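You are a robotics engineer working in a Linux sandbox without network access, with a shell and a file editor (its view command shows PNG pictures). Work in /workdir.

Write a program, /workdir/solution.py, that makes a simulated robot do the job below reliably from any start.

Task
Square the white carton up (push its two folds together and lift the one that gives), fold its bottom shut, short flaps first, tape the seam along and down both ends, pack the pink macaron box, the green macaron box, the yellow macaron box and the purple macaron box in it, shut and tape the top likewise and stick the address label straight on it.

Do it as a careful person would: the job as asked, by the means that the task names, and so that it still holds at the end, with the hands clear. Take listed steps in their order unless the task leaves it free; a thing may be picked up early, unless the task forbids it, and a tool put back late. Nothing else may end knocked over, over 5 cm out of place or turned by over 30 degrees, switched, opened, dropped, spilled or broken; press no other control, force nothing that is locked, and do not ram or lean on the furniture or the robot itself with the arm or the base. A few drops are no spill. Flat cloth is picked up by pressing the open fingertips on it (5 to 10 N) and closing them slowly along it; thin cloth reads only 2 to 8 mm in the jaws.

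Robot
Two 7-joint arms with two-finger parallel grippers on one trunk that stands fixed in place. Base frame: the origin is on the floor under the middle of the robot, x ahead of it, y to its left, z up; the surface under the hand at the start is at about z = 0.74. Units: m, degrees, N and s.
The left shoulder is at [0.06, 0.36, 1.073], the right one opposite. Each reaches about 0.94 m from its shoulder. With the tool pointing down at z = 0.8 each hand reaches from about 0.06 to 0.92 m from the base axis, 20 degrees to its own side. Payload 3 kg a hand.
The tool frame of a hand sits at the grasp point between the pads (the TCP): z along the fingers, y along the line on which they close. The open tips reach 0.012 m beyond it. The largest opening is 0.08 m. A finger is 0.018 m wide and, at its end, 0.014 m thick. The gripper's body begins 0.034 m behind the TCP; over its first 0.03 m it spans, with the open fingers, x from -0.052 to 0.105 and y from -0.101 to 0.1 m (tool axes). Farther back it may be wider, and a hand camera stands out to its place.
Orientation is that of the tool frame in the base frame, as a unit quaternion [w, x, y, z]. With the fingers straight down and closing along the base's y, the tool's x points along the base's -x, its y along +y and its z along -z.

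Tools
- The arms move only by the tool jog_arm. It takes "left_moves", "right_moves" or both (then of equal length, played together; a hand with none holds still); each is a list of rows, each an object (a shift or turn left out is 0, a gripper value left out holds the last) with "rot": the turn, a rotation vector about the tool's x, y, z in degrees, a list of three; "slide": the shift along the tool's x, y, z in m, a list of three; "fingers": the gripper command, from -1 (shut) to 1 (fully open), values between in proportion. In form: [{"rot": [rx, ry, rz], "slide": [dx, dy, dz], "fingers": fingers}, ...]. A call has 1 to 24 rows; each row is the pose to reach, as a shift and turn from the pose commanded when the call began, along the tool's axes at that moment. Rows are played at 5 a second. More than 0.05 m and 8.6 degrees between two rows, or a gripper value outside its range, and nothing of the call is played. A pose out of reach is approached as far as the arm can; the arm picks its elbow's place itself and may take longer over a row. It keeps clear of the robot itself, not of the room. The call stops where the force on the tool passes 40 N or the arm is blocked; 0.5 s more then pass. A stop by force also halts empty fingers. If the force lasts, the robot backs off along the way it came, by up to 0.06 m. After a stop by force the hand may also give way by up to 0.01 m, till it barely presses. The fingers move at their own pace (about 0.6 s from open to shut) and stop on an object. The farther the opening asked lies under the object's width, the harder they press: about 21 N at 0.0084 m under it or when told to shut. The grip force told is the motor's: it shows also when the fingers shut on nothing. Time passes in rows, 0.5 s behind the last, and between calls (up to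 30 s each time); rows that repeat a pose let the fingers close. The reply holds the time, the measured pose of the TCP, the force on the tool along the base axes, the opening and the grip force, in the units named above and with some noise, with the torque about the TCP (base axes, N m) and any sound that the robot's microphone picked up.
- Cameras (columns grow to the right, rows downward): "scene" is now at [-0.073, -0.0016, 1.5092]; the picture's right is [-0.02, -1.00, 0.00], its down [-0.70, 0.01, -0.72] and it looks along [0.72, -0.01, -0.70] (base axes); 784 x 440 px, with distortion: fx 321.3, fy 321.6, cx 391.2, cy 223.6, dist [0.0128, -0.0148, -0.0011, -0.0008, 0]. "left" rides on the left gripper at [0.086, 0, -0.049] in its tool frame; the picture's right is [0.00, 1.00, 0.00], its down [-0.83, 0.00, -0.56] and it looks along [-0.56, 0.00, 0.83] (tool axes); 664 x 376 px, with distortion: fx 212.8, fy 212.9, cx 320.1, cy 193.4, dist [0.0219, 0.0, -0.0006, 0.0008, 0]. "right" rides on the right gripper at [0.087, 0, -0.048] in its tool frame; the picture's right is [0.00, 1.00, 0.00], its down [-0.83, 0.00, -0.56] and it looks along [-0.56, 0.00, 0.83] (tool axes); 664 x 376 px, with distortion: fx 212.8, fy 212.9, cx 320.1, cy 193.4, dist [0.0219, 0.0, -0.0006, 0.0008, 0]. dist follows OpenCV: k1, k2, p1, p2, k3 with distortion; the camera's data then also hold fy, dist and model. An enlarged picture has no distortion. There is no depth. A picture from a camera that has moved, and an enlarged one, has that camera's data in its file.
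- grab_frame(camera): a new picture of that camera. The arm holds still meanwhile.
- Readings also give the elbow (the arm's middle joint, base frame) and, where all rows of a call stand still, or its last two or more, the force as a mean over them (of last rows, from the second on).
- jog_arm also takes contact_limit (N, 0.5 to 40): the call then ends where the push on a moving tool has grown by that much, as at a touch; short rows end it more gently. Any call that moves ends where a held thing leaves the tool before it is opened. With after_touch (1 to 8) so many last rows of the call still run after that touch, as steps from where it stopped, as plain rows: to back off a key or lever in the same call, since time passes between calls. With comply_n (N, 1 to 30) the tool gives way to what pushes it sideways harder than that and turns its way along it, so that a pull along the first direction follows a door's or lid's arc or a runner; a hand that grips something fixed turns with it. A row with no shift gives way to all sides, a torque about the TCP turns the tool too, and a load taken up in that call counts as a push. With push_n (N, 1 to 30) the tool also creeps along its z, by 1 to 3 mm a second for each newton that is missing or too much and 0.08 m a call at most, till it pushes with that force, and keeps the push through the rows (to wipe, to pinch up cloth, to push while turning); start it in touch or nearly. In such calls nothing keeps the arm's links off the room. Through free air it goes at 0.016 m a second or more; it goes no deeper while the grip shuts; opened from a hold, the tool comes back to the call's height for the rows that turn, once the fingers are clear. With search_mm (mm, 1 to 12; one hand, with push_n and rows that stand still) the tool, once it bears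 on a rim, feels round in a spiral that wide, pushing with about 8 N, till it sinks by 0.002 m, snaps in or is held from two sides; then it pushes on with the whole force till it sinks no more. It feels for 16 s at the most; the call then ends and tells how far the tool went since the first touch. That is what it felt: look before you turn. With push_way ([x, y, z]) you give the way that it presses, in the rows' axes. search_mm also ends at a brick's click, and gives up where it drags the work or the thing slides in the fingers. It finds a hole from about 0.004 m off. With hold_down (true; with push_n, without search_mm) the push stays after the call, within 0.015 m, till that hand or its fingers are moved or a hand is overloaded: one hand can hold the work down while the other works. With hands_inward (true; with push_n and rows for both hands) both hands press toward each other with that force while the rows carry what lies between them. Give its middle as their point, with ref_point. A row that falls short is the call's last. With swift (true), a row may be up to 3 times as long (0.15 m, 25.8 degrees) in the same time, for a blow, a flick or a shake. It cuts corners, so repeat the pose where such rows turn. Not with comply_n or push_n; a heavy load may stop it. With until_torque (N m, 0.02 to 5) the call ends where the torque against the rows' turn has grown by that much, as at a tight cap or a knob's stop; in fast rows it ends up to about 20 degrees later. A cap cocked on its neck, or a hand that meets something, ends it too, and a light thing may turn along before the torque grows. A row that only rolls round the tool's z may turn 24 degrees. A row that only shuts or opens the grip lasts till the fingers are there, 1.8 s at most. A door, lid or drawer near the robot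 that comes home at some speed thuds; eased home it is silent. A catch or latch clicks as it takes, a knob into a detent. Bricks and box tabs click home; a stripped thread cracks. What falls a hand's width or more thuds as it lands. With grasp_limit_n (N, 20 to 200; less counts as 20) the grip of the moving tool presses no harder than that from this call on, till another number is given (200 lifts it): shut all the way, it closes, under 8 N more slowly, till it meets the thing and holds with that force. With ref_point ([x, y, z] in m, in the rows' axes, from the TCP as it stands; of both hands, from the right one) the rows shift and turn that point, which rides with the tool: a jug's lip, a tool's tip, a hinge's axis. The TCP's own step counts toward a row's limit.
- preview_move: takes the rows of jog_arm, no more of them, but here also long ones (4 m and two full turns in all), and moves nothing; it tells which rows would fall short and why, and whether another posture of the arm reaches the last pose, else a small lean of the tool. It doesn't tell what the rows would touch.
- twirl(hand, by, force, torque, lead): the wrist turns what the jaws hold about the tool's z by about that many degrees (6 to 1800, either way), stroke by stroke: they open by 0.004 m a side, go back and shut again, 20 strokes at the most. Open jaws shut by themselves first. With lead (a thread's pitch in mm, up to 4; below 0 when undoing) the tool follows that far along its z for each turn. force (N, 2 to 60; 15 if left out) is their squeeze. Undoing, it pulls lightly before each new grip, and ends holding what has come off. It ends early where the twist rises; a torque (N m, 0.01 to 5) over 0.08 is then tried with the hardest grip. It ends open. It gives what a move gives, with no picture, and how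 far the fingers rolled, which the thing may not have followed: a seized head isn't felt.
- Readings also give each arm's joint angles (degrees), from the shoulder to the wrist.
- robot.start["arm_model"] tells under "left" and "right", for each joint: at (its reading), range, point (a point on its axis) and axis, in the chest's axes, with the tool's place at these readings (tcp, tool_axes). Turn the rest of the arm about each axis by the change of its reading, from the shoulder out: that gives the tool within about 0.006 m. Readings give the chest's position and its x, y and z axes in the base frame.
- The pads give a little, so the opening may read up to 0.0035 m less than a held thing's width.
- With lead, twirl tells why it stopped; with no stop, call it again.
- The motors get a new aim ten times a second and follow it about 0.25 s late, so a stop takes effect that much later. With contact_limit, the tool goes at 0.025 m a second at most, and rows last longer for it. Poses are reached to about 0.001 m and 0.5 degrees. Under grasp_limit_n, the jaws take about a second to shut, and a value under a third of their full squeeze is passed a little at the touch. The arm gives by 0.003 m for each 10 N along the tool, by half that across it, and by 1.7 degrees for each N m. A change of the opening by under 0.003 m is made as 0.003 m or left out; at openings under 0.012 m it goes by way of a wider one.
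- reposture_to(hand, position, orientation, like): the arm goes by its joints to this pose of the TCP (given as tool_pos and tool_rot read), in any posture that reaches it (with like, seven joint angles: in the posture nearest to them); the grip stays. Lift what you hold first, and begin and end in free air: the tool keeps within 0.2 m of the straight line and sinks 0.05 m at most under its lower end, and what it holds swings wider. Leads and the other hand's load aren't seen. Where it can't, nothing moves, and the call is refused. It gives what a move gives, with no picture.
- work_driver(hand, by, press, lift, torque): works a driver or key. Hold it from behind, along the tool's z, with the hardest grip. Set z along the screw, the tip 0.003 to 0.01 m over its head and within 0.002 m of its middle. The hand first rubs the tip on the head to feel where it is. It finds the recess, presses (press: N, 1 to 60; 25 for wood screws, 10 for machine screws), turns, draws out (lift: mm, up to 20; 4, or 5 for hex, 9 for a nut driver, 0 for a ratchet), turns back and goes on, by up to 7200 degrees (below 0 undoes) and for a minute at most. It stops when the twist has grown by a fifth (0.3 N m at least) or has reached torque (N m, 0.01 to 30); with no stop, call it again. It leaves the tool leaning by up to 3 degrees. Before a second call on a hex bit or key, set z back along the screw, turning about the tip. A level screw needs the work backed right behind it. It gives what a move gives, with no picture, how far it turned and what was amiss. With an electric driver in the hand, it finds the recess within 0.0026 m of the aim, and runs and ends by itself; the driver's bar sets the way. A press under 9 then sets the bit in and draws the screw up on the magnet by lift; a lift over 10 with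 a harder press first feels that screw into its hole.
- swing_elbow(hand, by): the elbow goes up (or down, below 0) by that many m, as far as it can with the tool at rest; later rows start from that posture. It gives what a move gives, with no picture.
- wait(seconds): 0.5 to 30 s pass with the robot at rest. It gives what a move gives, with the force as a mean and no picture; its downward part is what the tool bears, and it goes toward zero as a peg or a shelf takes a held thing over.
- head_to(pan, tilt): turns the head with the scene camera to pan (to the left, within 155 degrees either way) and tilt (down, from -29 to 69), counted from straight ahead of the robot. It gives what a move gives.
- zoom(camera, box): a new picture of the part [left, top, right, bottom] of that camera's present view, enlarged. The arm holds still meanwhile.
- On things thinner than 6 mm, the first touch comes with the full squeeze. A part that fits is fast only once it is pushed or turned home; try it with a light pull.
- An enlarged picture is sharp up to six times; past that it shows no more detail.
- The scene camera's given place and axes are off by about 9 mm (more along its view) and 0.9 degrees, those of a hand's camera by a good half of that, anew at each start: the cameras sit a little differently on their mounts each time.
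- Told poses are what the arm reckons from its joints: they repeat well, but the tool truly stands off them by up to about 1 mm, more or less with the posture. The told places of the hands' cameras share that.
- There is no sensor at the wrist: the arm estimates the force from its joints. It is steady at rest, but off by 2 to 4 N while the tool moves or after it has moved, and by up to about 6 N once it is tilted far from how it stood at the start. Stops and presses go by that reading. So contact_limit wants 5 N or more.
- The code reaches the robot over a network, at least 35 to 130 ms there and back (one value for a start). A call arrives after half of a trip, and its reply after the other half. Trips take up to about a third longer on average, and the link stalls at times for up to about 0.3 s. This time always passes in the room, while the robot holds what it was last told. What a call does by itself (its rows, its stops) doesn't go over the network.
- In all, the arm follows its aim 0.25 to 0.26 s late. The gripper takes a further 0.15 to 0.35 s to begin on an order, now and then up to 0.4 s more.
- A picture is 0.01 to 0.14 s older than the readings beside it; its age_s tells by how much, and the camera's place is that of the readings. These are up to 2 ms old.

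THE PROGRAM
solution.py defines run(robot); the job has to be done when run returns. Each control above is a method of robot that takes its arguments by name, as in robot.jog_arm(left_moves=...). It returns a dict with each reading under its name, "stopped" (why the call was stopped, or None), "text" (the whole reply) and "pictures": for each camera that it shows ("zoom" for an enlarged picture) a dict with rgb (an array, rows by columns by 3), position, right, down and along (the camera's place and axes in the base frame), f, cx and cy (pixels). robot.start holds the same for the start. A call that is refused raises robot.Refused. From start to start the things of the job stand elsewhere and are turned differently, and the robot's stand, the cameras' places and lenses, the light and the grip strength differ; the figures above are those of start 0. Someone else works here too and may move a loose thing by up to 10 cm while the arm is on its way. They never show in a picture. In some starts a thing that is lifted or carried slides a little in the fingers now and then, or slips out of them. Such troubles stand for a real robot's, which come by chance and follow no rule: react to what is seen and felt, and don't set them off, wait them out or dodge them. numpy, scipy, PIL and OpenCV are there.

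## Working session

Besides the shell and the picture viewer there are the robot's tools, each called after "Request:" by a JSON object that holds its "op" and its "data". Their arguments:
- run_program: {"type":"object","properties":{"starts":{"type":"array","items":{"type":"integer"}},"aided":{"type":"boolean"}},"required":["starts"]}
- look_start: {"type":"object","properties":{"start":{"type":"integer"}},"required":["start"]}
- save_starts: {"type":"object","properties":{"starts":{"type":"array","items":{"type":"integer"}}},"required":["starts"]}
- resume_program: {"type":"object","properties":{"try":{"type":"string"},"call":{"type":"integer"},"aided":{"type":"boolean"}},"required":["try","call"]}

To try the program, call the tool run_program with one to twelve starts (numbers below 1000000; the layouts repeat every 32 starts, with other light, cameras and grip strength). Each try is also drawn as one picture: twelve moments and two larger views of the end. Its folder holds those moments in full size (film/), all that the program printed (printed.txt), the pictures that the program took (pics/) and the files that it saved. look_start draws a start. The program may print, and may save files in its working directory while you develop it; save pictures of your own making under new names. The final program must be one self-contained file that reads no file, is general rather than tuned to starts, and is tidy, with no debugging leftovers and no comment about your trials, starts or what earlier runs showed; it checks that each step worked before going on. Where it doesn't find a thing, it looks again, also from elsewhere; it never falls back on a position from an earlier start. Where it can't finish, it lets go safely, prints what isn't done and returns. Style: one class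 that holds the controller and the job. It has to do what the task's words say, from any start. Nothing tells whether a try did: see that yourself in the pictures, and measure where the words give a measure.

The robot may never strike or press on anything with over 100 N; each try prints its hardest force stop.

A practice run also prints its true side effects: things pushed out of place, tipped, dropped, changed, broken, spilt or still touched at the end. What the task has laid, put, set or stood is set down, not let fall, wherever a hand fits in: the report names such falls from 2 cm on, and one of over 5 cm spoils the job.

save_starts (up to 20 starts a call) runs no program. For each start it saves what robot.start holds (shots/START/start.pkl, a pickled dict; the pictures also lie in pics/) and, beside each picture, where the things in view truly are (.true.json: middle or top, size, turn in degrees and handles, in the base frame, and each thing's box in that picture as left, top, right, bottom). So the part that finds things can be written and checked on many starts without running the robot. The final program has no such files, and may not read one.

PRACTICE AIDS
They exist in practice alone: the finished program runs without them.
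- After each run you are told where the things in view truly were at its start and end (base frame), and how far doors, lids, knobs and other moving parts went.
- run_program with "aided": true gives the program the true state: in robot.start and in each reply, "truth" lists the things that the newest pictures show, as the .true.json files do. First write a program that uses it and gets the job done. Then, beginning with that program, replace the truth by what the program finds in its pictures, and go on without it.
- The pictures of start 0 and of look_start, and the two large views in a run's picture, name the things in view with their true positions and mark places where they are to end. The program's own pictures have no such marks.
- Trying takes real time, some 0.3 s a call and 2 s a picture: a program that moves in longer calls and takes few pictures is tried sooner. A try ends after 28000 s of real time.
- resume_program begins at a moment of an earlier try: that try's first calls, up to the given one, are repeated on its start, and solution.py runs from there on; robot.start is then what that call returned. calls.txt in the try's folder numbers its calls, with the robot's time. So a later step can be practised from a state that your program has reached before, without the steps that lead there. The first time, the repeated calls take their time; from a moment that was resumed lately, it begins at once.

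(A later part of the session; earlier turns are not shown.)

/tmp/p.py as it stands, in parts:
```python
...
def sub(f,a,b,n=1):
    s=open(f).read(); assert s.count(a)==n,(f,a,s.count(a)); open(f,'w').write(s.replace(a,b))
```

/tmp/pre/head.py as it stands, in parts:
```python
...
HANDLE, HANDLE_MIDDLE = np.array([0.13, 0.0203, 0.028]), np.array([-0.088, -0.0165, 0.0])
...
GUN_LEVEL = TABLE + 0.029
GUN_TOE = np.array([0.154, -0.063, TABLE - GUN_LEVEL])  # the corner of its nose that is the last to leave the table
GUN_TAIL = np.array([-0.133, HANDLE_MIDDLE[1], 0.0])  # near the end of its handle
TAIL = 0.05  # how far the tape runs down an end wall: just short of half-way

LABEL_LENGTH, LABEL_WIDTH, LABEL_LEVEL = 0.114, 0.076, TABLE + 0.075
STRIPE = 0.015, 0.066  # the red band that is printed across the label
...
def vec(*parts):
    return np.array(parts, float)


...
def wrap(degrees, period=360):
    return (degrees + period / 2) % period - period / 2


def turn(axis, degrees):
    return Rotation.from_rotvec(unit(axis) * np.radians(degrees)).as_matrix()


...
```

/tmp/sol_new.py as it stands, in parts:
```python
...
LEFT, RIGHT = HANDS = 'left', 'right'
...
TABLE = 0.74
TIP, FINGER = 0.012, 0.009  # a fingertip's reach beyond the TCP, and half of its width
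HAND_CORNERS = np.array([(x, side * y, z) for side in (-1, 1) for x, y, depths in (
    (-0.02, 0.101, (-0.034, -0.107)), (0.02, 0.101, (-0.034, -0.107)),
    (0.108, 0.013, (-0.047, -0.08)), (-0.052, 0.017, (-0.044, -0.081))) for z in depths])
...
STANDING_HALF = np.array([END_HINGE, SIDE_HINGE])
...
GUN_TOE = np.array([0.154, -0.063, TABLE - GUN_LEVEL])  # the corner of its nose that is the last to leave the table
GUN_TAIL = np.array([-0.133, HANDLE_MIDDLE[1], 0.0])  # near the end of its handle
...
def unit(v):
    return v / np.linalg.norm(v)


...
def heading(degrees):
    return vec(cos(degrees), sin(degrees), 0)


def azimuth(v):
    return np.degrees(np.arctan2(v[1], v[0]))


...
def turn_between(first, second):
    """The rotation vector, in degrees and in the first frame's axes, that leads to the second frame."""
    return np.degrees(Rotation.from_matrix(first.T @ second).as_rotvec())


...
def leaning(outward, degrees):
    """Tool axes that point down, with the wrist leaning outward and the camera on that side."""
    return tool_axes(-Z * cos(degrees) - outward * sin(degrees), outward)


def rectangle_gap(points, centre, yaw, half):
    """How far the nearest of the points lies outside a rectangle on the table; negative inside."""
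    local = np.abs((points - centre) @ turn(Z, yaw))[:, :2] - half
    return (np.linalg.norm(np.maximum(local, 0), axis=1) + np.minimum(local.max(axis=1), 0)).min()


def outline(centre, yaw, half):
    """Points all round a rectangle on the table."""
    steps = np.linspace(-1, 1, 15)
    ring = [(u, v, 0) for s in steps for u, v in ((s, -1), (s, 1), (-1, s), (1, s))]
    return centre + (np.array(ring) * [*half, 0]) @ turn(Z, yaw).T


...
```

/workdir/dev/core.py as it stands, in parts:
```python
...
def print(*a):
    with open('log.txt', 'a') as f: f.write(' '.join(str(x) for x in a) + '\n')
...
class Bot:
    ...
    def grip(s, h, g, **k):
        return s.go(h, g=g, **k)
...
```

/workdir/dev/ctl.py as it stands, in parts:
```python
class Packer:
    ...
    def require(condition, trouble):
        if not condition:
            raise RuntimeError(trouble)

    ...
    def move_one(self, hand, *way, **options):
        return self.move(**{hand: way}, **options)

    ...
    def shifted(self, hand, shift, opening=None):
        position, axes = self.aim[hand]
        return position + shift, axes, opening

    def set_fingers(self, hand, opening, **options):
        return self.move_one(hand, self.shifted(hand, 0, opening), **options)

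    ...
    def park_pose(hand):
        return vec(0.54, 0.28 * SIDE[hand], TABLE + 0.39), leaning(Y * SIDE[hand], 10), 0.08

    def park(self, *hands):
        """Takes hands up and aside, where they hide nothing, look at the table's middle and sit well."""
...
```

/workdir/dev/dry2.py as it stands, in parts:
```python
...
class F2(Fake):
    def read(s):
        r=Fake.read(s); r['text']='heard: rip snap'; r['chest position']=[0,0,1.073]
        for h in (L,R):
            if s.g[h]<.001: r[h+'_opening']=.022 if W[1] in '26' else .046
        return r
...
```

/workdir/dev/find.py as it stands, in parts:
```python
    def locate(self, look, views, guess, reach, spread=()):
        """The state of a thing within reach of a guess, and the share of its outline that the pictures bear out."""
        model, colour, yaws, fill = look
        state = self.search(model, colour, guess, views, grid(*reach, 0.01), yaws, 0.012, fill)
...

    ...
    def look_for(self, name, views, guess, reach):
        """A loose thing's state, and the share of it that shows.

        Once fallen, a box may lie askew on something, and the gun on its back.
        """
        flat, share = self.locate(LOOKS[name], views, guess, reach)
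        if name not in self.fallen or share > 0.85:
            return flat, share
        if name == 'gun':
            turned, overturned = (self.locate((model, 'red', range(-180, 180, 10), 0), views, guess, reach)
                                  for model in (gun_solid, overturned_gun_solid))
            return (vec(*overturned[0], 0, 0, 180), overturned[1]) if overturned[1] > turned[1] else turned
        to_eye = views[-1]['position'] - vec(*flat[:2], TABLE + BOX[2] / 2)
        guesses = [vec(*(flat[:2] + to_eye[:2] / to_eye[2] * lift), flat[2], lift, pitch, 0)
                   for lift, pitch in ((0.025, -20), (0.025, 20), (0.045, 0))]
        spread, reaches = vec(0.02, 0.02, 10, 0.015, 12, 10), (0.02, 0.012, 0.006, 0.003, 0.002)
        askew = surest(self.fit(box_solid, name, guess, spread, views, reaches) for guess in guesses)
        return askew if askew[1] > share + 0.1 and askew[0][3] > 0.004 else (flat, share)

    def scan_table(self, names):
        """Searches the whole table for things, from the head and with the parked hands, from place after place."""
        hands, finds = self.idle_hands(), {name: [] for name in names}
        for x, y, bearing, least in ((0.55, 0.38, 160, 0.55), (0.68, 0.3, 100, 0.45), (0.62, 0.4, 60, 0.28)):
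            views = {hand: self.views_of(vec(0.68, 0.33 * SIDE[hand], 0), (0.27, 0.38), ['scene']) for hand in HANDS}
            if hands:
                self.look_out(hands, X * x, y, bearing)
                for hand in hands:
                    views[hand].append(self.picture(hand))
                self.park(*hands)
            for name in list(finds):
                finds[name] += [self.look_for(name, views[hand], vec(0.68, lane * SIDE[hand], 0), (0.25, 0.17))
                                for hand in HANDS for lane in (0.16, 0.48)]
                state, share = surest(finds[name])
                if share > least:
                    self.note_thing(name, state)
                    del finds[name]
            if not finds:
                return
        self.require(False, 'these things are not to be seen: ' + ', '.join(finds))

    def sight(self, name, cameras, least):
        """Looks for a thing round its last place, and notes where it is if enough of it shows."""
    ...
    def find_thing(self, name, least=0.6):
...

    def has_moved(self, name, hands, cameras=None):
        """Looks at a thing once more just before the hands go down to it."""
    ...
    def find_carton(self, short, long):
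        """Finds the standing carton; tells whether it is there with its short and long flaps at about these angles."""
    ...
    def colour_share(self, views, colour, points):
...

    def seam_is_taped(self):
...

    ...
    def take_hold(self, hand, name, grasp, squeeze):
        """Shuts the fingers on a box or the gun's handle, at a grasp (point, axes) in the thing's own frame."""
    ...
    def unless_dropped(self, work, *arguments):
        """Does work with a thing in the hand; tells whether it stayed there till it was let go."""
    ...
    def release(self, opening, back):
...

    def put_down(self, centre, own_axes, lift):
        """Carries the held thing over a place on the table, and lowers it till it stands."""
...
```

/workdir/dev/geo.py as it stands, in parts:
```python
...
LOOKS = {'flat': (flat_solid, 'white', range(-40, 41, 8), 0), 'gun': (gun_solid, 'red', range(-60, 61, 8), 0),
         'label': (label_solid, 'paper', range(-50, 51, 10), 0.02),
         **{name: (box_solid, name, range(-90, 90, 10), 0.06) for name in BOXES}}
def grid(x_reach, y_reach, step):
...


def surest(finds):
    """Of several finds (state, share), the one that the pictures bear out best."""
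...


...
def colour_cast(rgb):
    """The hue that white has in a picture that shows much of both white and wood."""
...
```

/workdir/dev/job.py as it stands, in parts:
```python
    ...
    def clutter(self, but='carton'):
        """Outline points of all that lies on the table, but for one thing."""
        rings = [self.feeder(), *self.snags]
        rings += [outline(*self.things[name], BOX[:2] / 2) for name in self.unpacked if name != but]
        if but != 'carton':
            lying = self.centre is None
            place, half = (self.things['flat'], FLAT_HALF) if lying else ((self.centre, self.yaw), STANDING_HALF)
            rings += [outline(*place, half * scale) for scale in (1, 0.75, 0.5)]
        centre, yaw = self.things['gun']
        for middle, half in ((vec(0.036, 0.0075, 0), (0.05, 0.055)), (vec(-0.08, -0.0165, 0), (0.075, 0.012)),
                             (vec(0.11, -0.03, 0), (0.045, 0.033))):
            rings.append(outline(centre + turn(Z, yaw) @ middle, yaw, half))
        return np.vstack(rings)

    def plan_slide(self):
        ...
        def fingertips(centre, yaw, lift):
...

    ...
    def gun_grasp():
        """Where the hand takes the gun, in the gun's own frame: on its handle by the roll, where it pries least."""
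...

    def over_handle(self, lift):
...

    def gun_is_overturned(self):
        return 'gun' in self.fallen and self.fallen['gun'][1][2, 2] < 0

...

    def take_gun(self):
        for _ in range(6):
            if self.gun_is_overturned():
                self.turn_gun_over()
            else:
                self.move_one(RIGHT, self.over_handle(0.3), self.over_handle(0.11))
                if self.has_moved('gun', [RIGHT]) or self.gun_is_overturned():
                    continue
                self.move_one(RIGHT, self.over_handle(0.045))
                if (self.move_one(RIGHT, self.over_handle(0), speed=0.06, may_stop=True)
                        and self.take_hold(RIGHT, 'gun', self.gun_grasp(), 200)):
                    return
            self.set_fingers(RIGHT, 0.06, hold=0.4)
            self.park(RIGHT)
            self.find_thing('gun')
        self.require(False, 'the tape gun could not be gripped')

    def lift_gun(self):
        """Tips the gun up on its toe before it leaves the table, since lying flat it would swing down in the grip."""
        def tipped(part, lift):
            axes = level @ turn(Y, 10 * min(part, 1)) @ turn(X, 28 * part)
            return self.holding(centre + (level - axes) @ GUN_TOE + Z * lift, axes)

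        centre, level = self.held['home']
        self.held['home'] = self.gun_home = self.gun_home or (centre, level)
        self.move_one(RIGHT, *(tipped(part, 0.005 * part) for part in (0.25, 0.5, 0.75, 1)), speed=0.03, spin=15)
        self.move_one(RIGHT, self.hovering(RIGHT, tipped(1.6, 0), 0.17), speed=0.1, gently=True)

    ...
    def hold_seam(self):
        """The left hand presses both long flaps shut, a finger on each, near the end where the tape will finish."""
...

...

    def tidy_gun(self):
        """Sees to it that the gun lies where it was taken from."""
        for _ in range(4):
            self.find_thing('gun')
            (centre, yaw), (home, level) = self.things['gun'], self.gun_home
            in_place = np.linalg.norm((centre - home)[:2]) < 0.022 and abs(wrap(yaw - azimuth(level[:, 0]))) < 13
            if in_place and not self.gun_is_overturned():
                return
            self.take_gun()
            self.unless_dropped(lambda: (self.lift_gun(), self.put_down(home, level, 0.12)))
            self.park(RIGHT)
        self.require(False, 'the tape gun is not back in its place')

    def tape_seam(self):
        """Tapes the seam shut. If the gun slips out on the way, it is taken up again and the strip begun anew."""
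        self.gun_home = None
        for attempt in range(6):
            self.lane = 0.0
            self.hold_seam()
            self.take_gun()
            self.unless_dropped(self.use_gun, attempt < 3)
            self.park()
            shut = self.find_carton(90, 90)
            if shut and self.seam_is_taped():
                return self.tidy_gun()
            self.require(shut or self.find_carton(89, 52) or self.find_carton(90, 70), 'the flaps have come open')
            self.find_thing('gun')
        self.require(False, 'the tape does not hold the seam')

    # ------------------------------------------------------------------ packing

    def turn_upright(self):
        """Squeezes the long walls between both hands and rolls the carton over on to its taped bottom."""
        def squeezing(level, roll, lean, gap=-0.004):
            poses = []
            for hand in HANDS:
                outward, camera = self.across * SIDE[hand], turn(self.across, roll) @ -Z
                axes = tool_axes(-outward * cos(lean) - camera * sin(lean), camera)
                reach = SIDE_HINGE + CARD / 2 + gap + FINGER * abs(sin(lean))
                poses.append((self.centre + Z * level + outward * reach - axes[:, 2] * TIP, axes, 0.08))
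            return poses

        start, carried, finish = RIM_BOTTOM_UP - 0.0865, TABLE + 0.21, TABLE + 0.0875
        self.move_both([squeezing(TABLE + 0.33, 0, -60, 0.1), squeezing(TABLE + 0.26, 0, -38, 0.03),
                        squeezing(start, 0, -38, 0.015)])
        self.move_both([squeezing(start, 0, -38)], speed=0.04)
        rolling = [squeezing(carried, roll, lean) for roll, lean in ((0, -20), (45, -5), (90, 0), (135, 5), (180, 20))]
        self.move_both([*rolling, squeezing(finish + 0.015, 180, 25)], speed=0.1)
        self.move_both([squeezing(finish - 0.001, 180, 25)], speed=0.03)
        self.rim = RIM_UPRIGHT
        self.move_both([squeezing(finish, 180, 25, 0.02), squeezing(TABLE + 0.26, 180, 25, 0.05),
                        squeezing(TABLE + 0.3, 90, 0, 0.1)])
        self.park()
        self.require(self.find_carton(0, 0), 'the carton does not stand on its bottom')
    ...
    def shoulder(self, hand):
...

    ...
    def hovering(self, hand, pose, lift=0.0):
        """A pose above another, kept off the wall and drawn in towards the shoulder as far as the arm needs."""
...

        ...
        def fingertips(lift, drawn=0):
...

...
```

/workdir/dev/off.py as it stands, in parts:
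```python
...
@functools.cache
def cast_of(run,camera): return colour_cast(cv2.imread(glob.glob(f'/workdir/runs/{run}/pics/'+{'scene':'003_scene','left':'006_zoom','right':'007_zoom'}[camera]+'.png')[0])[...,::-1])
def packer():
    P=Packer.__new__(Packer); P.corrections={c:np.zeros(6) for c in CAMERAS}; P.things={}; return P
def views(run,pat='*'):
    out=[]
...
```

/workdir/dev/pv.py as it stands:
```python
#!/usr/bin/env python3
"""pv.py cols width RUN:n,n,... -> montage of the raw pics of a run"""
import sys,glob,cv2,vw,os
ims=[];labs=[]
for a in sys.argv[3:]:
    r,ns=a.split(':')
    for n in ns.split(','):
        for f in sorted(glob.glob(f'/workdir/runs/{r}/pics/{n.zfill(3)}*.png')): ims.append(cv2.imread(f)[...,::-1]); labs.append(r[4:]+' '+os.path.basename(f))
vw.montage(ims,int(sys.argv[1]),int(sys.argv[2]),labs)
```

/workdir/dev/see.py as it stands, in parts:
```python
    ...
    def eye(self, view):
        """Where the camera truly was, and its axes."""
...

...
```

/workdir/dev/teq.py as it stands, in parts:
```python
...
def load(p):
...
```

View /workdir/pics/m.png

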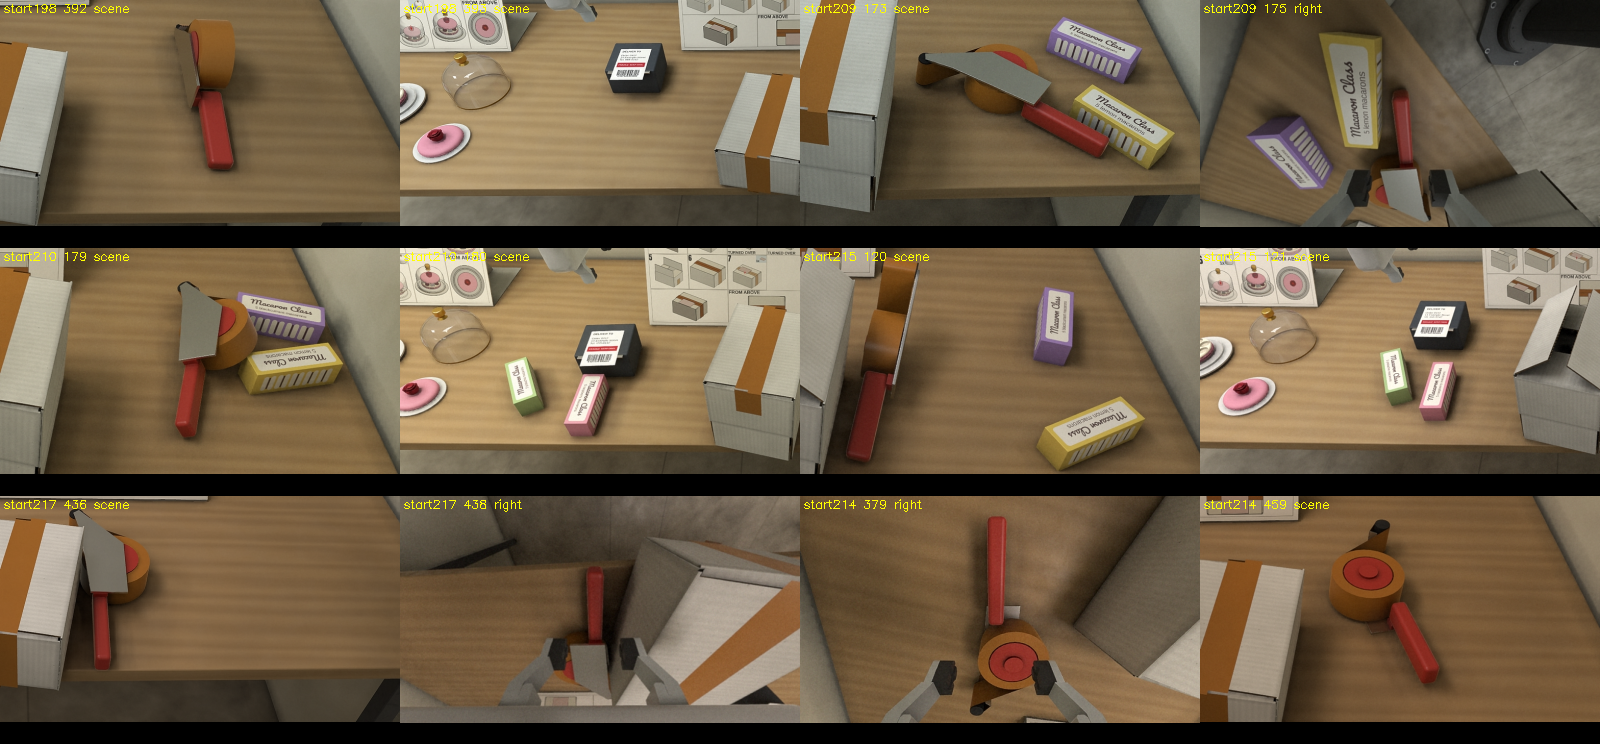

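```bash
cd /workdir/dev; ./pv.py 4 400 048_start252:211,216,219,230,233,237 048_start225:154,156; sed -n 205,250p ../runs/048_start252/calls.txt | cut -c1-200
```

```text
205 396.9 s jog_arm
206 397.9 s jog_arm
207 399.1 s jog_arm
208 402.7 s jog_arm
209 408.1 s jog_arm
210 408.2 s zoom
211 410.1 s jog_arm
212 412.2 s jog_arm
213 413.8 s jog_arm
214 415.4 s jog_arm
215 419.7 s jog_arm
216 421.2 s reposture_to
```

View /workdir/pics/m.png

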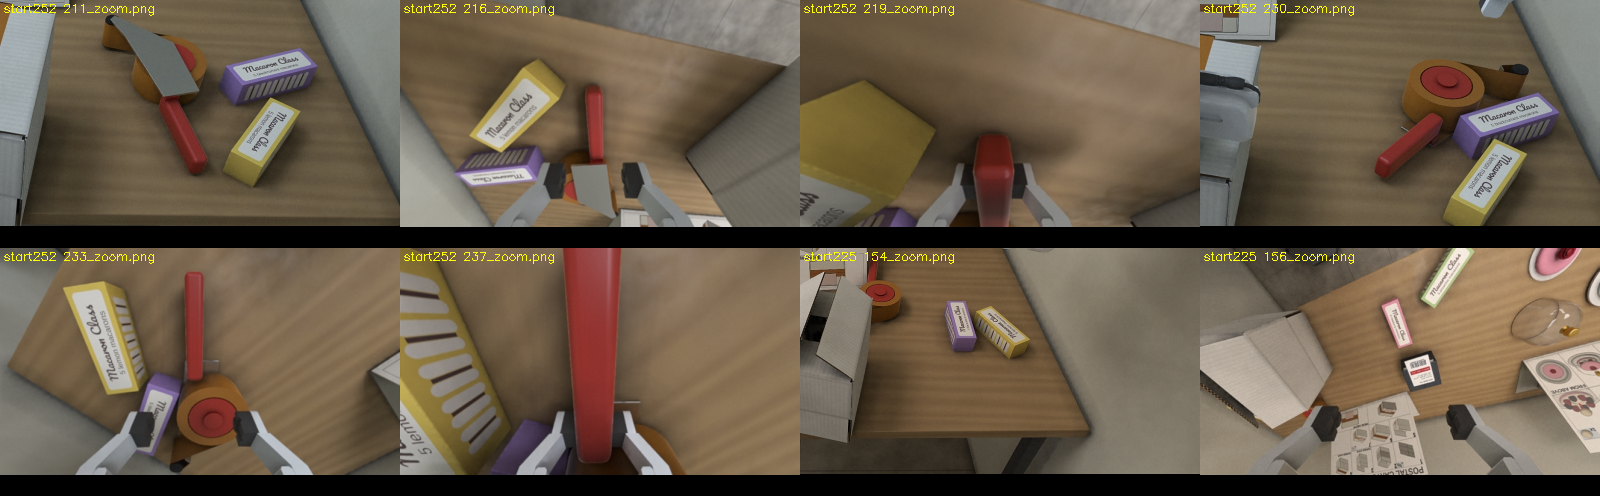

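```bash
cd /workdir/dev; cat /tmp/p.py; cat > /tmp/e1.py <<'E'
exec(open('/tmp/p.py').read())
sub('head.py', '''GUN_TAIL = np.array([-0.133, HANDLE_MIDDLE[1], 0.0])  # near the end of its handle
''', '''GUN_TAIL = np.array([-0.133, HANDLE_MIDDLE[1], 0.0])  # near the end of its handle
GUN_ROLL = np.array([0.036, 0.0075, 0.0])
GUN_PLAN = (GUN_ROLL, (0.05, 0.055)), ((-0.08, -0.0165, 0), (0.075, 0.012)), ((0.11, -0.03, 0), (0.045, 0.033))
''')
sub('find.py', '''        """A loose thing's state, and the share of it that shows.

        Once fallen, a box may lie askew on something, and the gun on its back.
        """
        flat, share = self.locate(LOOKS[name], views, guess, reach)
        if name not in self.fallen or share > 0.85:
            return flat, share
        if name == 'gun':
            turned, overturned = (self.locate((model, 'red', range(-180, 180, 10), 0), views, guess, reach)
                                  for model in (gun_solid, overturned_gun_solid))
            return (vec(*overturned[0], 0, 0, 180), overturned[1]) if overturned[1] > turned[1] else turned
''', '''        """A loose thing's state, and the share of it that shows. Once fallen, a box may lie askew on something."""
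        flat, share = self.locate(LOOKS[name], views, guess, reach)
        if name not in self.fallen or share > 0.85:
            return flat, share
        if name == 'gun':
            return self.look_for_fallen_gun(views, guess, reach)
''')
sub('find.py', '''    def scan_table(self, names):''', '''    def look_for_fallen_gun(self, views, guess, reach):
        """The gun may lie either way up and point anywhere. If neither way fits well, it counts as standing on edge."""
        finds = []
        for (model, roll), ahead in product(((gun_solid, 0), (overturned_gun_solid, 180)), (0, 180)):
            state, share = self.locate((model, 'red', range(ahead - 90, ahead + 90, 10), 0), views, guess, reach)
            axes = turn(Z, state[2]) @ turn(X, roll)
            disc = vec(*state[:2], GUN_LEVEL + 0.02) + axes @ GUN_ROLL + grid(0.045, 0.045, 0.01)
            if share < 0.55:
                state[:2], roll = state[:2] + axes[:2, 1] * HANDLE_MIDDLE[1], 90
            finds.append((vec(*state, 0, 0, roll), share * min(1, self.colour_share(views, 'tape', disc) / 0.15)))
        return surest(finds)

    def scan_table(self, names):''')
E
python3 /tmp/e1.py; cat > t51.py <<'E'
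exec(open('off.py').read())
def show(P,V,guess,reach,t):
    t0=time.time(); L=[]
    orig=P.colour_share
    def cs(*a): r=orig(*a); L.append(round(float(r),2)); return r
    P.colour_share=cs; ol=P.locate; S=[]
    def lo(*a): r=ol(*a); S.append((int(r[0][2]),round(float(r[1]),2))); return r
    P.locate=lo
    st,sh=P.look_for_fallen_gun(V,guess,reach); del P.colour_share,P.locate
    print([(v.get('n'),v['camera'][0]) for v in V],'tilt',t['tilt'],'->',st[5],'%.2f'%sh,'err',np.round((st[:2]-t['centre'][:2])*1000),round(wrap(st[2]-t['yaw'])),S,L,'%.1fs'%(time.time()-t0))
for r,G in (('047_start198',[[392],[394,397],[400,403],[406,409],[412]]),('047_start209',[[173],[175],[198],[216],[218]]),('047_start210',[[179],[181,184],[187,190],[193,196],[199]]),('047_start215',[[120],[122,125],[128,131],[134,137]]),('047_start217',[[436],[438]]),('047_start214',[[171],[379]])):
    print(r)
    for g in G:
        V=[views(r,'%03d_*'%n)[0] for n in g]; P=packer(); P.corrections=V[0]['corrections']; t=V[0]['truth']['red tape gun']
        if len(g)==1: show(P,V,V[0]['things']['gun'][0],(.12,.12),t)
        else: show(P,V,vec(.68,-.16,0),(.25,.17),t)
E
python3 t51.py
```

```text
import re
def sub(f,a,b,n=1):
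    s=open(f).read(); assert s.count(a)==n,(f,a,s.count(a)); open(f,'w').write(s.replace(a,b))
047_start198
[(392, 's')] tilt 90 -> 90.0 0.35 err [-2.  8.] 5 [(2, 0.33), (182, 0.31), (2, 0.35), (182, 0.26)] [0.2, 0.0, 0.52, 0.0] 1.4s
[(394, 's'), (397, 'r')] tilt 90 -> 90.0 0.34 err [ 1. -4.] -2 [(-5, 0.34), (174, 0.29), (4, 0.26), (173, 0.35)] [0.55, 0.0, 0.68, 0.0] 3.0s
[(400, 's'), (403, 'r')] tilt 90 -> 90.0 0.26 err [13. 12.] 7 [(-1, 0.24), (178, 0.23), (4, 0.26), (178, 0.28)] [0.47, 0.0, 0.73, 0.0] 3.0s
[(406, 's'), (409, 'r')] tilt 90 -> 90.0 0.33 err [ 3. 18.] 10 [(-5, 0.28), (174, 0.28), (6, 0.33), (180, 0.25)] [0.59, 0.0, 0.72, 0.0] 2.9s
[(412, 'r')] tilt 90 -> 90.0 0.36 err [1. 6.] 0 [(-2, 0.3), (177, 0.19), (-2, 0.36), (203, 0.19)] [0.49, 0.0, 0.61, 0.0] 1.1s
047_start209
[(173, 's')] tilt 176 -> 180.0 0.62 err [ 3. -6.] -4 [(46, 0.58), (190, 0.16), (47, 0.62), (224, 0.32)] [0.37, 0.0, 0.19, 0.0] 1.2s
[(175, 'r')] tilt 176 -> 180.0 0.39 err [9. 9.] -2 [(50, 0.58), (230, 0.62), (49, 0.71), (230, 0.58)] [0.04, 0.0, 0.08, 0.0] 1.1s
[(198, 'r')] tilt 176 -> 180.0 0.47 err [3. 1.] -1 [(50, 0.57), (230, 0.62), (49, 0.77), (230, 0.6)] [0.04, 0.0, 0.09, 0.0] 1.1s
[(216, 's')] tilt 0 -> 0.0 0.97 err [ 1. -1.] -1 [(2, 0.97), (159, 0.41), (4, 0.59), (199, 0.22)] [0.48, 0.47, 0.25, 0.0] 1.3s
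[(218, 'r')] tilt 0 -> 0.0 0.95 err [ 1. -0.] -1 [(2, 0.95), (187, 0.53), (2, 0.61), (182, 0.63)] [0.4, 0.36, 0.26, 0.0] 1.1s
047_start210Traceback (most recent call last):
  File "/workdir/dev/t51.py", line 14, in <module>
    V=[views(r,'%03d_*'%n)[0] for n in g]; P=packer(); P.corrections=V[0]['corrections']; t=V[0]['truth']['red tape gun']
       ~~~~~^^^^^^^^^^^^^^
  File "<string>", line 14, in views
  File "<string>", line 8, in cast_of
IndexError: list index out of range
```

```bash
cd /workdir/dev; python3 - <<'E'
exec(open('/tmp/p.py').read())
sub('off.py','''def cast_of(run,camera): return colour_cast(cv2.imread(glob.glob(f'/workdir/runs/{run}/pics/'+{'scene':'003_scene','left':'006_zoom','right':'007_zoom'}[camera]+'.png')[0])[...,::-1])''',
'''def cast_of(run,camera):
    fs=sorted(glob.glob(f'/workdir/runs/{run}/views/*_{camera}.pkl'))
    if fs: v=vw.load(fs[0]); return v['mounts'][camera].get('cast',colour_cast(v['rgb']))
    return colour_cast(cv2.imread(glob.glob(f'/workdir/runs/{run}/pics/'+{'scene':'003_scene','left':'006_zoom','right':'007_zoom'}[camera]+'.png')[0])[...,::-1])''')
E
sed -i "s/(('047_start198',\[\[392\],\[394,397\],\[400,403\],\[406,409\],\[412\]\]),('047_start209',\[\[173\],\[175\],\[198\],\[216\],\[218\]\]),/(/" t51.py; python3 t51.py
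```

```text
047_start210
[(179, 's')] tilt 149 -> 90.0 0.33 err [25. 21.] 7 [(-16, 0.4), (163, 0.28), (-9, 0.33), (163, 0.4)] [0.04, 0.0, 0.16, 0.0] 1.3s
[(181, 's'), (184, 'r')] tilt 149 -> 90.0 0.27 err [ 2. 10.] 0 [(-12, 0.24), (167, 0.23), (-16, 0.27), (162, 0.36)] [0.03, 0.0, 0.51, 0.0] 2.9s
[(187, 's'), (190, 'r')] tilt 149 -> 90.0 0.28 err [11. 25.] 7 [(-11, 0.16), (164, 0.15), (-10, 0.28), (162, 0.42)] [0.0, 0.0, 0.27, 0.0] 2.9s
[(193, 's'), (196, 'r')] tilt 149 -> 90.0 0.32 err [11. 25.] 7 [(-11, 0.19), (167, 0.18), (-10, 0.32), (167, 0.33)] [0.0, 0.0, 0.35, 0.0] 2.9s
[(199, 'r')] tilt 149 -> 90.0 0.35 err [27. 23.] 4 [(-16, 0.31), (163, 0.27), (-13, 0.35), (184, 0.29)] [0.01, 0.0, 0.17, 0.0] 1.1s
047_start215
[(120, 's')] tilt 90 -> 90.0 0.46 err [3. 6.] 0 [(-29, 0.12), (256, 0.14), (-14, 0.46), (252, 0.17)] [0.49, 0.0, 0.26, 0.0] 1.4s
[(122, 's'), (125, 'r')] tilt 90 -> 90.0 0.19 err [ 7. 37.] 16 [(1, 0.15), (181, 0.16), (0, 0.19), (177, 0.19)] [0.23, 0.0, 0.48, 0.0] 3.0s
[(128, 's'), (131, 'r')] tilt 90 -> 90.0 0.25 err [9. 5.] 0 [(-9, 0.13), (165, 0.1), (-14, 0.25), (183, 0.2)] [0.37, 0.0, 0.4, 0.0] 2.8s
[(134, 's'), (137, 'r')] tilt 90 -> 90.0 0.27 err [3. 7.] 0 [(3, 0.16), (165, 0.23), (-14, 0.27), (186, 0.25)] [0.17, 0.0, 0.4, 0.0] 2.9s
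047_start217
[(436, 's')] tilt 177 -> 180.0 0.79 err [ 2. -1.] 0 [(-2, 0.34), (176, 0.37), (-2, 0.79), (202, 0.16)] [0.0, 0.0, 0.19, 0.0] 1.3s
[(438, 'r')] tilt 177 -> 180.0 0.31 err [10. -1.] 0 [(-2, 0.52), (177, 0.41), (-3, 0.78), (176, 0.53)] [0.0, 0.0, 0.06, 0.0] 1.2s
047_start214
[(171, 's')] tilt 0 -> 0.0 0.93 err [ 4. -1.] 0 [(11, 0.93), (191, 0.6), (13, 0.56), (189, 0.6)] [0.49, 0.0, 0.25, 0.0] 1.3s
[(379, 'r')] tilt 0 -> 0.0 0.90 err [ 2. -1.] 0 [(11, 0.9), (198, 0.44), (11, 0.62), (227, 0.29)] [0.39, 0.35, 0.24, 0.0] 1.2s
```

```bash
cd /workdir/runs; grep -h "sight gun \['scene'\]" 04[1-7]_start*/log.txt | awk '{print $5}' | sort -n | uniq -c | awk '{printf "%s:%s ",$2,$1}'; echo; grep -h "sight gun \['right'\]" 04[1-7]_start*/log.txt | awk '{print $5}' | sort -n | uniq -c | awk '{printf "%s:%s ",$2,$1}'; echo; for d in 046_start4[0-7] 045_start3[3-9]; do grep -h -m1 "  scan gun" $d/log.txt | sed 's/|.*edge/ edge/' ; done
```

```text
0.31:1 0.32:1 0.33:1 0.35:2 0.39:1 0.40:1 0.41:2 0.44:1 0.46:1 0.49:3 0.62:2 0.63:2 0.64:1 0.79:1 0.87:1 0.90:1 0.91:1 0.92:4 0.93:7 0.94:8 0.95:6 0.96:10 0.97:13 0.98:21 0.99:11 1.00:3 
0.31:1 0.32:1 0.33:2 0.35:2 0.36:2 0.38:1 0.39:1 0.41:2 0.48:2 0.71:1 0.72:2 0.75:1 0.76:1 0.78:1 0.87:1 0.88:5 0.89:1 0.90:3 0.91:7 0.92:5 0.93:11 0.94:11 0.95:10 0.96:2 0.97:9 0.98:9 0.99:8 1.00:9 
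  scan gun [ 0.641 -0.335] -15 no truth  edge 0.4480000000000002 0.9120000000000001 -0.6899999999999998
  scan gun [ 0.607 -0.311] 10 no truth  edge 0.40000000000000013 0.8360000000000001 -0.6899999999999998
  scan gun [ 0.663 -0.203] 2 no truth  edge 0.4480000000000002 0.8480000000000002 -0.5379999999999997
  scan gun [ 0.664 -0.352] 2 no truth  edge 0.4480000000000002 0.9000000000000001 -0.6899999999999998
  scan gun [ 0.61  -0.249] -2 no truth  edge 0.40000000000000013 0.8520000000000001 -0.5899999999999997
  scan gun [ 0.716 -0.252] 2 no truth  edge 0.5000000000000002 0.9480000000000002 -0.5899999999999997
  scan gun [ 0.618 -0.301] 2 no truth  edge 0.39600000000000013 0.8480000000000001 -0.6379999999999998
  scan gun [ 0.68  -0.229] 7 no truth  edge 0.4480000000000002 0.8760000000000001 -0.5899999999999997
  scan gun [ 0.666 -0.203] 2 no truth  edge 0.4520000000000002 0.9000000000000001 -0.5379999999999997
  scan gun [ 0.668 -0.258] -0 no truth  edge 0.40000000000000013 0.804 -0.5899999999999997
  scan gun [ 0.715 -0.252] 2 no truth  edge 0.5000000000000002 0.9480000000000002 -0.5899999999999997
  scan gun [ 0.75  -0.205] -3 no truth  edge 0.5000000000000002 0.9000000000000002 -0.5419999999999997
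  scan gun [ 0.747 -0.266] 7 no truth  edge 0.5000000000000002 0.9000000000000002 -0.5899999999999997
  scan gun [ 0.665 -0.253] 1 no truth  edge 0.4480000000000002 0.9000000000000001 -0.5899999999999997
  scan gun [ 0.648 -0.287] -5 no truth  edge 0.4480000000000002 0.9160000000000001 -0.6379999999999998
```

```bash
cd /workdir/dev; cat > /tmp/e2.py <<'E'
exec(open('/tmp/p.py').read())
sub('find.py', '''        for (model, roll), ahead in product(((gun_solid, 0), (overturned_gun_solid, 180)), (0, 180)):
''', '''        for (model, roll, least), ahead in product(((gun_solid, 0, 0.7), (overturned_gun_solid, 180, 0.55)), (0, 180)):
''')
sub('find.py', "            if share < 0.55:\n", "            if share < least:\n")
sub('find.py', "'tape', disc) / 0.15)))", "'tape', disc) / 0.04)))")
sub('find.py', "(0.62, 0.4, 60, 0.28))", "(0.62, 0.4, 60, 0.25))")
s=open('job.py').read()
a=s.index("        centre, yaw = self.things['gun']\n        for middle, half in ((vec(0.036"); b=s.index("        return np.vstack(rings)\n")
s=s[:a]+'''        if but != 'gun':
            rings += [outline(*part) for part in self.gun_parts()]
'''+s[b:]
a=s.index("    def gun_is_overturned(self):"); b=s.index("    def take_gun(self):")
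s=s[:a]+s[b:]
a=s.index("    def take_gun(self):"); b=s.index("    def lift_gun(self):")
s=s[:a]+'''    def take_gun(self):
        for _ in range(5):
            self.move_one(RIGHT, self.over_handle(0.3), self.over_handle(0.11))
            if self.has_moved('gun', [RIGHT]):
                continue
            self.move_one(RIGHT, self.over_handle(0.045))
            if (self.move_one(RIGHT, self.over_handle(0), speed=0.06, may_stop=True)
                    and self.take_hold(RIGHT, 'gun', self.gun_grasp(), 200)):
                return
            self.set_fingers(RIGHT, 0.06, hold=0.4)
            self.park(RIGHT)
            self.find_thing('gun')
        self.require(False, 'the tape gun could not be gripped')

'''+s[b:]
a=s.index("    def tidy_gun(self):"); b=s.index("    # ------------------------------------------------------------------ packing")
s=s[:a]+'''    def tape_seam(self):
        """Tapes the seam shut. If the gun slips out on the way, it is taken up again and the strip begun anew."""
        self.gun_home = None
        for attempt in range(6):
            self.lane = 0.0
            self.hold_seam()
            self.take_gun()
            self.unless_dropped(self.use_gun, attempt < 3)
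            self.park()
            self.retrieve_gun()
            shut = self.find_carton(90, 90)
            if shut and self.seam_is_taped():
                return self.tidy_gun()
            self.require(shut or self.find_carton(89, 52) or self.find_carton(90, 70), 'the flaps have come open')
        self.require(False, 'the tape does not hold the seam')

    # ------------------------------------------------------------------ getting the gun back to its place

    def gun_axes(self):
        return self.fallen.get('gun', (0, np.eye(3)))[1] @ turn(Z, self.things['gun'][1])

    def on_gun(self, point):
        """The place on the table under a point of the gun."""
        return (self.things['gun'][0] + self.gun_axes() @ point) * [1, 1, 0]

    def gun_parts(self):
        return [(self.on_gun(middle), self.things['gun'][1], half) for middle, half in GUN_PLAN]

    def gun_is_home(self, distance, degrees):
        home, level = self.gun_home
        return (np.linalg.norm((self.things['gun'][0] - home)[:2]) < distance
                and np.linalg.norm(turn_between(level, self.gun_axes())) < degrees)

    def gun_hindrance(self, pose):
        """What hinders the right hand over the gun, with the carton and what stands behind it counted in."""
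        body = pose[0] + np.vstack([HAND_CORNERS * part for part in (0.3, 0.65, 1)]) @ pose[1].T
        room = min(rectangle_gap(body, self.centre, self.yaw, STANDING_HALF),
                   rectangle_gap(body, X * (self.table_back + 0.12), 0, (0.1, 0.25)))
        return max(self.hindrance(RIGHT, pose, self.clutter(but='gun')), 0.012 - room)

    def camera_bearing(self, degrees):
        """A bearing for the right hand's camera over the gun, within the one turn that the wrist allows."""
        middle = azimuth(self.gun_home[0] - self.shoulder(RIGHT)) - 135
        return middle + np.clip(wrap(degrees - middle), -150, 150)

    def half_turned(self, bearing):
        """The parked right hand, turned half-way to a bearing of its camera."""
        return self.park_pose(RIGHT)[0], leaning(heading((bearing - 90) / 2), 0)

    def tail_grip(self, shift=0):
        """What hinders a grip on the gun's tail, its pose, and the bearings between which to turn the hanging gun."""
        upright, yaw, grips = self.gun_axes()[2, 2] > 0, self.things['gun'][1], []
        tail = self.on_gun(GUN_TAIL) + shift + Z * (GUN_LEVEL if upright else GUN_LEVEL - 0.006)
        for side in (0, 180):
            wanted = vec(yaw, azimuth(self.gun_home[1][:, 0]) + (0 if upright else 180)) + side
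            bearings, pose = self.camera_bearing(wanted), (tail, leaning(heading(wanted[0]), 0), 0.042)
            missed = np.abs(wrap(bearings - wanted))
            hindrance = self.gun_hindrance(pose) + 0.001 * missed[0]
            grips.append((1000 * hindrance + 0.1 * missed[1] - side / 360, hindrance, pose, bearings))
        return min(grips, key=lambda grip: grip[0])[1:]

    def right_gun(self):
        """Takes the gun lightly by its tail, so that it swivels in the grip, to lay it down the right way."""
        def above(lift):
            return self.hovering(RIGHT, self.tail_grip()[1], lift)

        first, last = self.tail_grip()[2]
        self.move_one(RIGHT, self.half_turned(first), above(0.3), above(0.11))
        if self.sight('gun', [RIGHT], 0.45) and abs(self.tail_grip()[2][0] - first) < 20:
            self.move_one(RIGHT, above(0.11), above(0), contact_limit=12, may_stop=True)
            if self.take_hold(RIGHT, 'gun', (GUN_TAIL, leaning(-X, 0)), 20):
                first = last if self.unless_dropped(self.swing_gun, first, last) else (first + last) / 2
        self.set_fingers(RIGHT, 0.042, hold=0.4)
        self.move_one(RIGHT, self.hovering(RIGHT, self.shifted(RIGHT, 0), TABLE + 0.33 - self.aim[RIGHT][0][2]),
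                      self.half_turned(first))

    def swing_gun(self, first, last):
        """Lifts the gun till it hangs, turns it round, stands it on its nose and lowers its tail."""
        def risen(angle, lift):
            toe = home + turn(Z, yaw) @ (GUN_TAIL + X * lever) + Z * TABLE
            tail = toe + turn(Z, yaw) @ turn(Y, angle) @ vec(-lever, 0, GUN_LEVEL - TABLE)
            axes = turn(heading(yaw + 90), -0.47 * angle) @ leaning(heading(last), 0)
            return self.hovering(RIGHT, (tail, axes, None), lift)

        home, lever = self.gun_home[0] * [1, 1, 0], GUN_TOE[0] - GUN_TAIL[0]
        yaw = wrap(last - azimuth(self.gun_home[1][:, 0]), 180) + azimuth(self.gun_home[1][:, 0])
        hanging = self.hovering(RIGHT, self.shifted(RIGHT, 0), lever + 0.07)
        pivot = home - Y * 0.04 + Z * hanging[0][2]
        self.move_one(RIGHT, hanging, speed=0.08, gently=True)
        self.move_one(RIGHT, *(self.hovering(RIGHT, (pivot, leaning(heading(bearing), 0), None))
                               for bearing in np.linspace(first, last, 4)), risen(75, 0.07), speed=0.1, spin=30)
        self.move_one(RIGHT, risen(75, -0.015), contact_limit=6, may_stop=True)
        self.move_one(RIGHT, *(risen(angle, 0.002) for angle in range(60, -1, -15)), speed=0.07)
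        self.release(0.042, 0.06)
        self.things['gun'] = home, yaw

    def plan_gun_draw(self):
        """The free slide that takes the gun nearest to its place, and the bearing of the hand's camera for it.

        A gun that stands on edge has to be drawn sideways, and one that lies wrongly to where its tail can be gripped.
        """
        clutter, parts, home = self.clutter(but='gun'), self.gun_parts(), self.gun_home[0] * [1, 1, 0]
        centre, yaw = self.things['gun']

        def drawback(shift):
            gaps = vec(*(rectangle_gap(clutter, middle + shift * part, yaw, half)
                         for middle, _, half in parts for part in np.arange(1, 6) / 5))
            cost = np.maximum(0.005 - gaps, 0).sum() + 0.1 * np.linalg.norm(centre + shift - home)
            cost += max(0, self.table_edge + 0.08 - (parts[0][0] + shift)[0]) + max(0, 0.025 - np.linalg.norm(shift))
            if abs(self.gun_axes()[2, 2]) < 0.5:
                return cost + max(0, 0.09 - abs(shift @ heading(yaw + 90)))
            return cost if self.gun_is_home(1, 35) else cost + self.tail_grip(shift - unit(shift) * 0.01)[0]

        def hindrance(bearing):
            return sum(self.gun_hindrance(self.over_roll(shift * part, bearing)) for part in (0, 0.5, 1))

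        shift = min(home + grid(0.12, 0.12, 0.02) - centre, key=drawback)
        return shift, min((-90, -135, -180, -45, -225, 0), key=hindrance)

    def over_roll(self, shift, bearing):
        position = self.on_gun(vec(GUN_ROLL[0], HANDLE_MIDDLE[1], 0)) + Z * (GUN_LEVEL + 0.025 + TIP)
        return position + shift, leaning(heading(bearing), 0), 0.012

    def draw_gun(self):
        """Slides the gun under the fingertips. If it stood on edge or leant on something, that lays it flat."""
        shift, bearing = self.plan_gun_draw()
        goal = self.things['gun'][0] + shift
        self.move_one(RIGHT, self.half_turned(bearing), self.hovering(RIGHT, self.over_roll(0, bearing), 0.3),
                      (*self.hovering(RIGHT, self.over_roll(0, bearing), 0.13)[:2], 0.08))
        self.sight('gun', [RIGHT, 'scene'], 0.3)
        self.move_one(RIGHT, self.over_roll(Z * 0.085, bearing), speed=0.1, hold=0.4)
        if not self.move_one(RIGHT, self.over_roll(-Z * 0.012, bearing), contact_limit=7, may_stop=True):
            self.move_one(RIGHT, self.shifted(RIGHT, -Z * 0.002), self.shifted(RIGHT, shift - Z * 0.002),
                          speed=0.04, may_stop=True)
            self.things['gun'] = goal, self.things['gun'][1]
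        self.move_one(RIGHT, self.hovering(RIGHT, self.shifted(RIGHT, 0), TABLE + 0.33 - self.aim[RIGHT][0][2]),
                      self.half_turned(bearing))

    def retrieve_gun(self):
        """Sees to it that the gun lies right side up near its place, with room for the hand that takes it."""
        self.fallen['gun'] = 0, np.eye(3)
        for _ in range(9):
            self.find_thing('gun', 0.3)
            if self.gun_is_home(0.022, 13) or self.gun_is_home(0.05, 35) and not self.gun_hindrance(self.over_handle(0)):
                del self.fallen['gun']
                return
            lies_wrongly = abs(self.gun_axes()[2, 2]) > 0.5 and not self.gun_is_home(1, 35)
            if lies_wrongly and self.gun_is_home(0.15, 181) and self.tail_grip()[0] < 0.003:
                self.right_gun()
            else:
                self.draw_gun()
            self.park(RIGHT)
        self.require(False, 'the tape gun lies where it cannot be taken up')

    def tidy_gun(self):
        """Sees to it that the gun lies just where it was taken from."""
        for _ in range(4):
            if self.gun_is_home(0.022, 13):
                return
            self.take_gun()
            self.unless_dropped(lambda: (self.lift_gun(), self.put_down(*self.gun_home, 0.12)))
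            self.park(RIGHT)
            self.retrieve_gun()
        self.require(False, 'the tape gun is not back in its place')

'''+s[b:]
open('job.py','w').write(s)
E
python3 /tmp/e2.py; ./mk.py final; python3 lint.py
```

```text
unused local frame set_down
unused local slope flat_solid
unused local crease flat_solid
unused local rim carton_solid
unused local along carton_solid
unused local across carton_solid
unused local ys grid
unused local owner contour
unused local axes contour
unused local corners contour
unused local self interpolate
unused local hold move
unused local before move
unused local lines match_edges
unused local colour fit
unused local match fit
unused local solid fit
unused local solid residuals
unused local self views_of
unused local top views_of
unused local ring views_of
unused local middle look_out
unused local aside look_out
unused local bearing look_out
unused local height look_out
unused local self idle_hands
unused local to_eye look_for
unused local x measure_table
unused local x measure_depth
unused local self colour_share
unused local colour colour_share
unused local points colour_share
unused local place clutter
unused local half clutter
unused local centre fingertips
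unused local yaw fingertips
unused local lift fingertips
unused local self at_flaps
unused local arguments at_flaps
unused local options at_flaps
unused local above carry_from_within
unused local bearing carry_from_within
unused local lift pushing
unused local reach pushing
unused local side round_corner
unused local end round_corner
unused local radius round_corner
unused local self gun_parts
unused local carried turn_upright
unused local place bring_box_near
unused local side bring_box_near
unused local pose make_handy
unused globals set()
unused methods set() unknown attrs set() long lines [673, 1429] lines 1831
```

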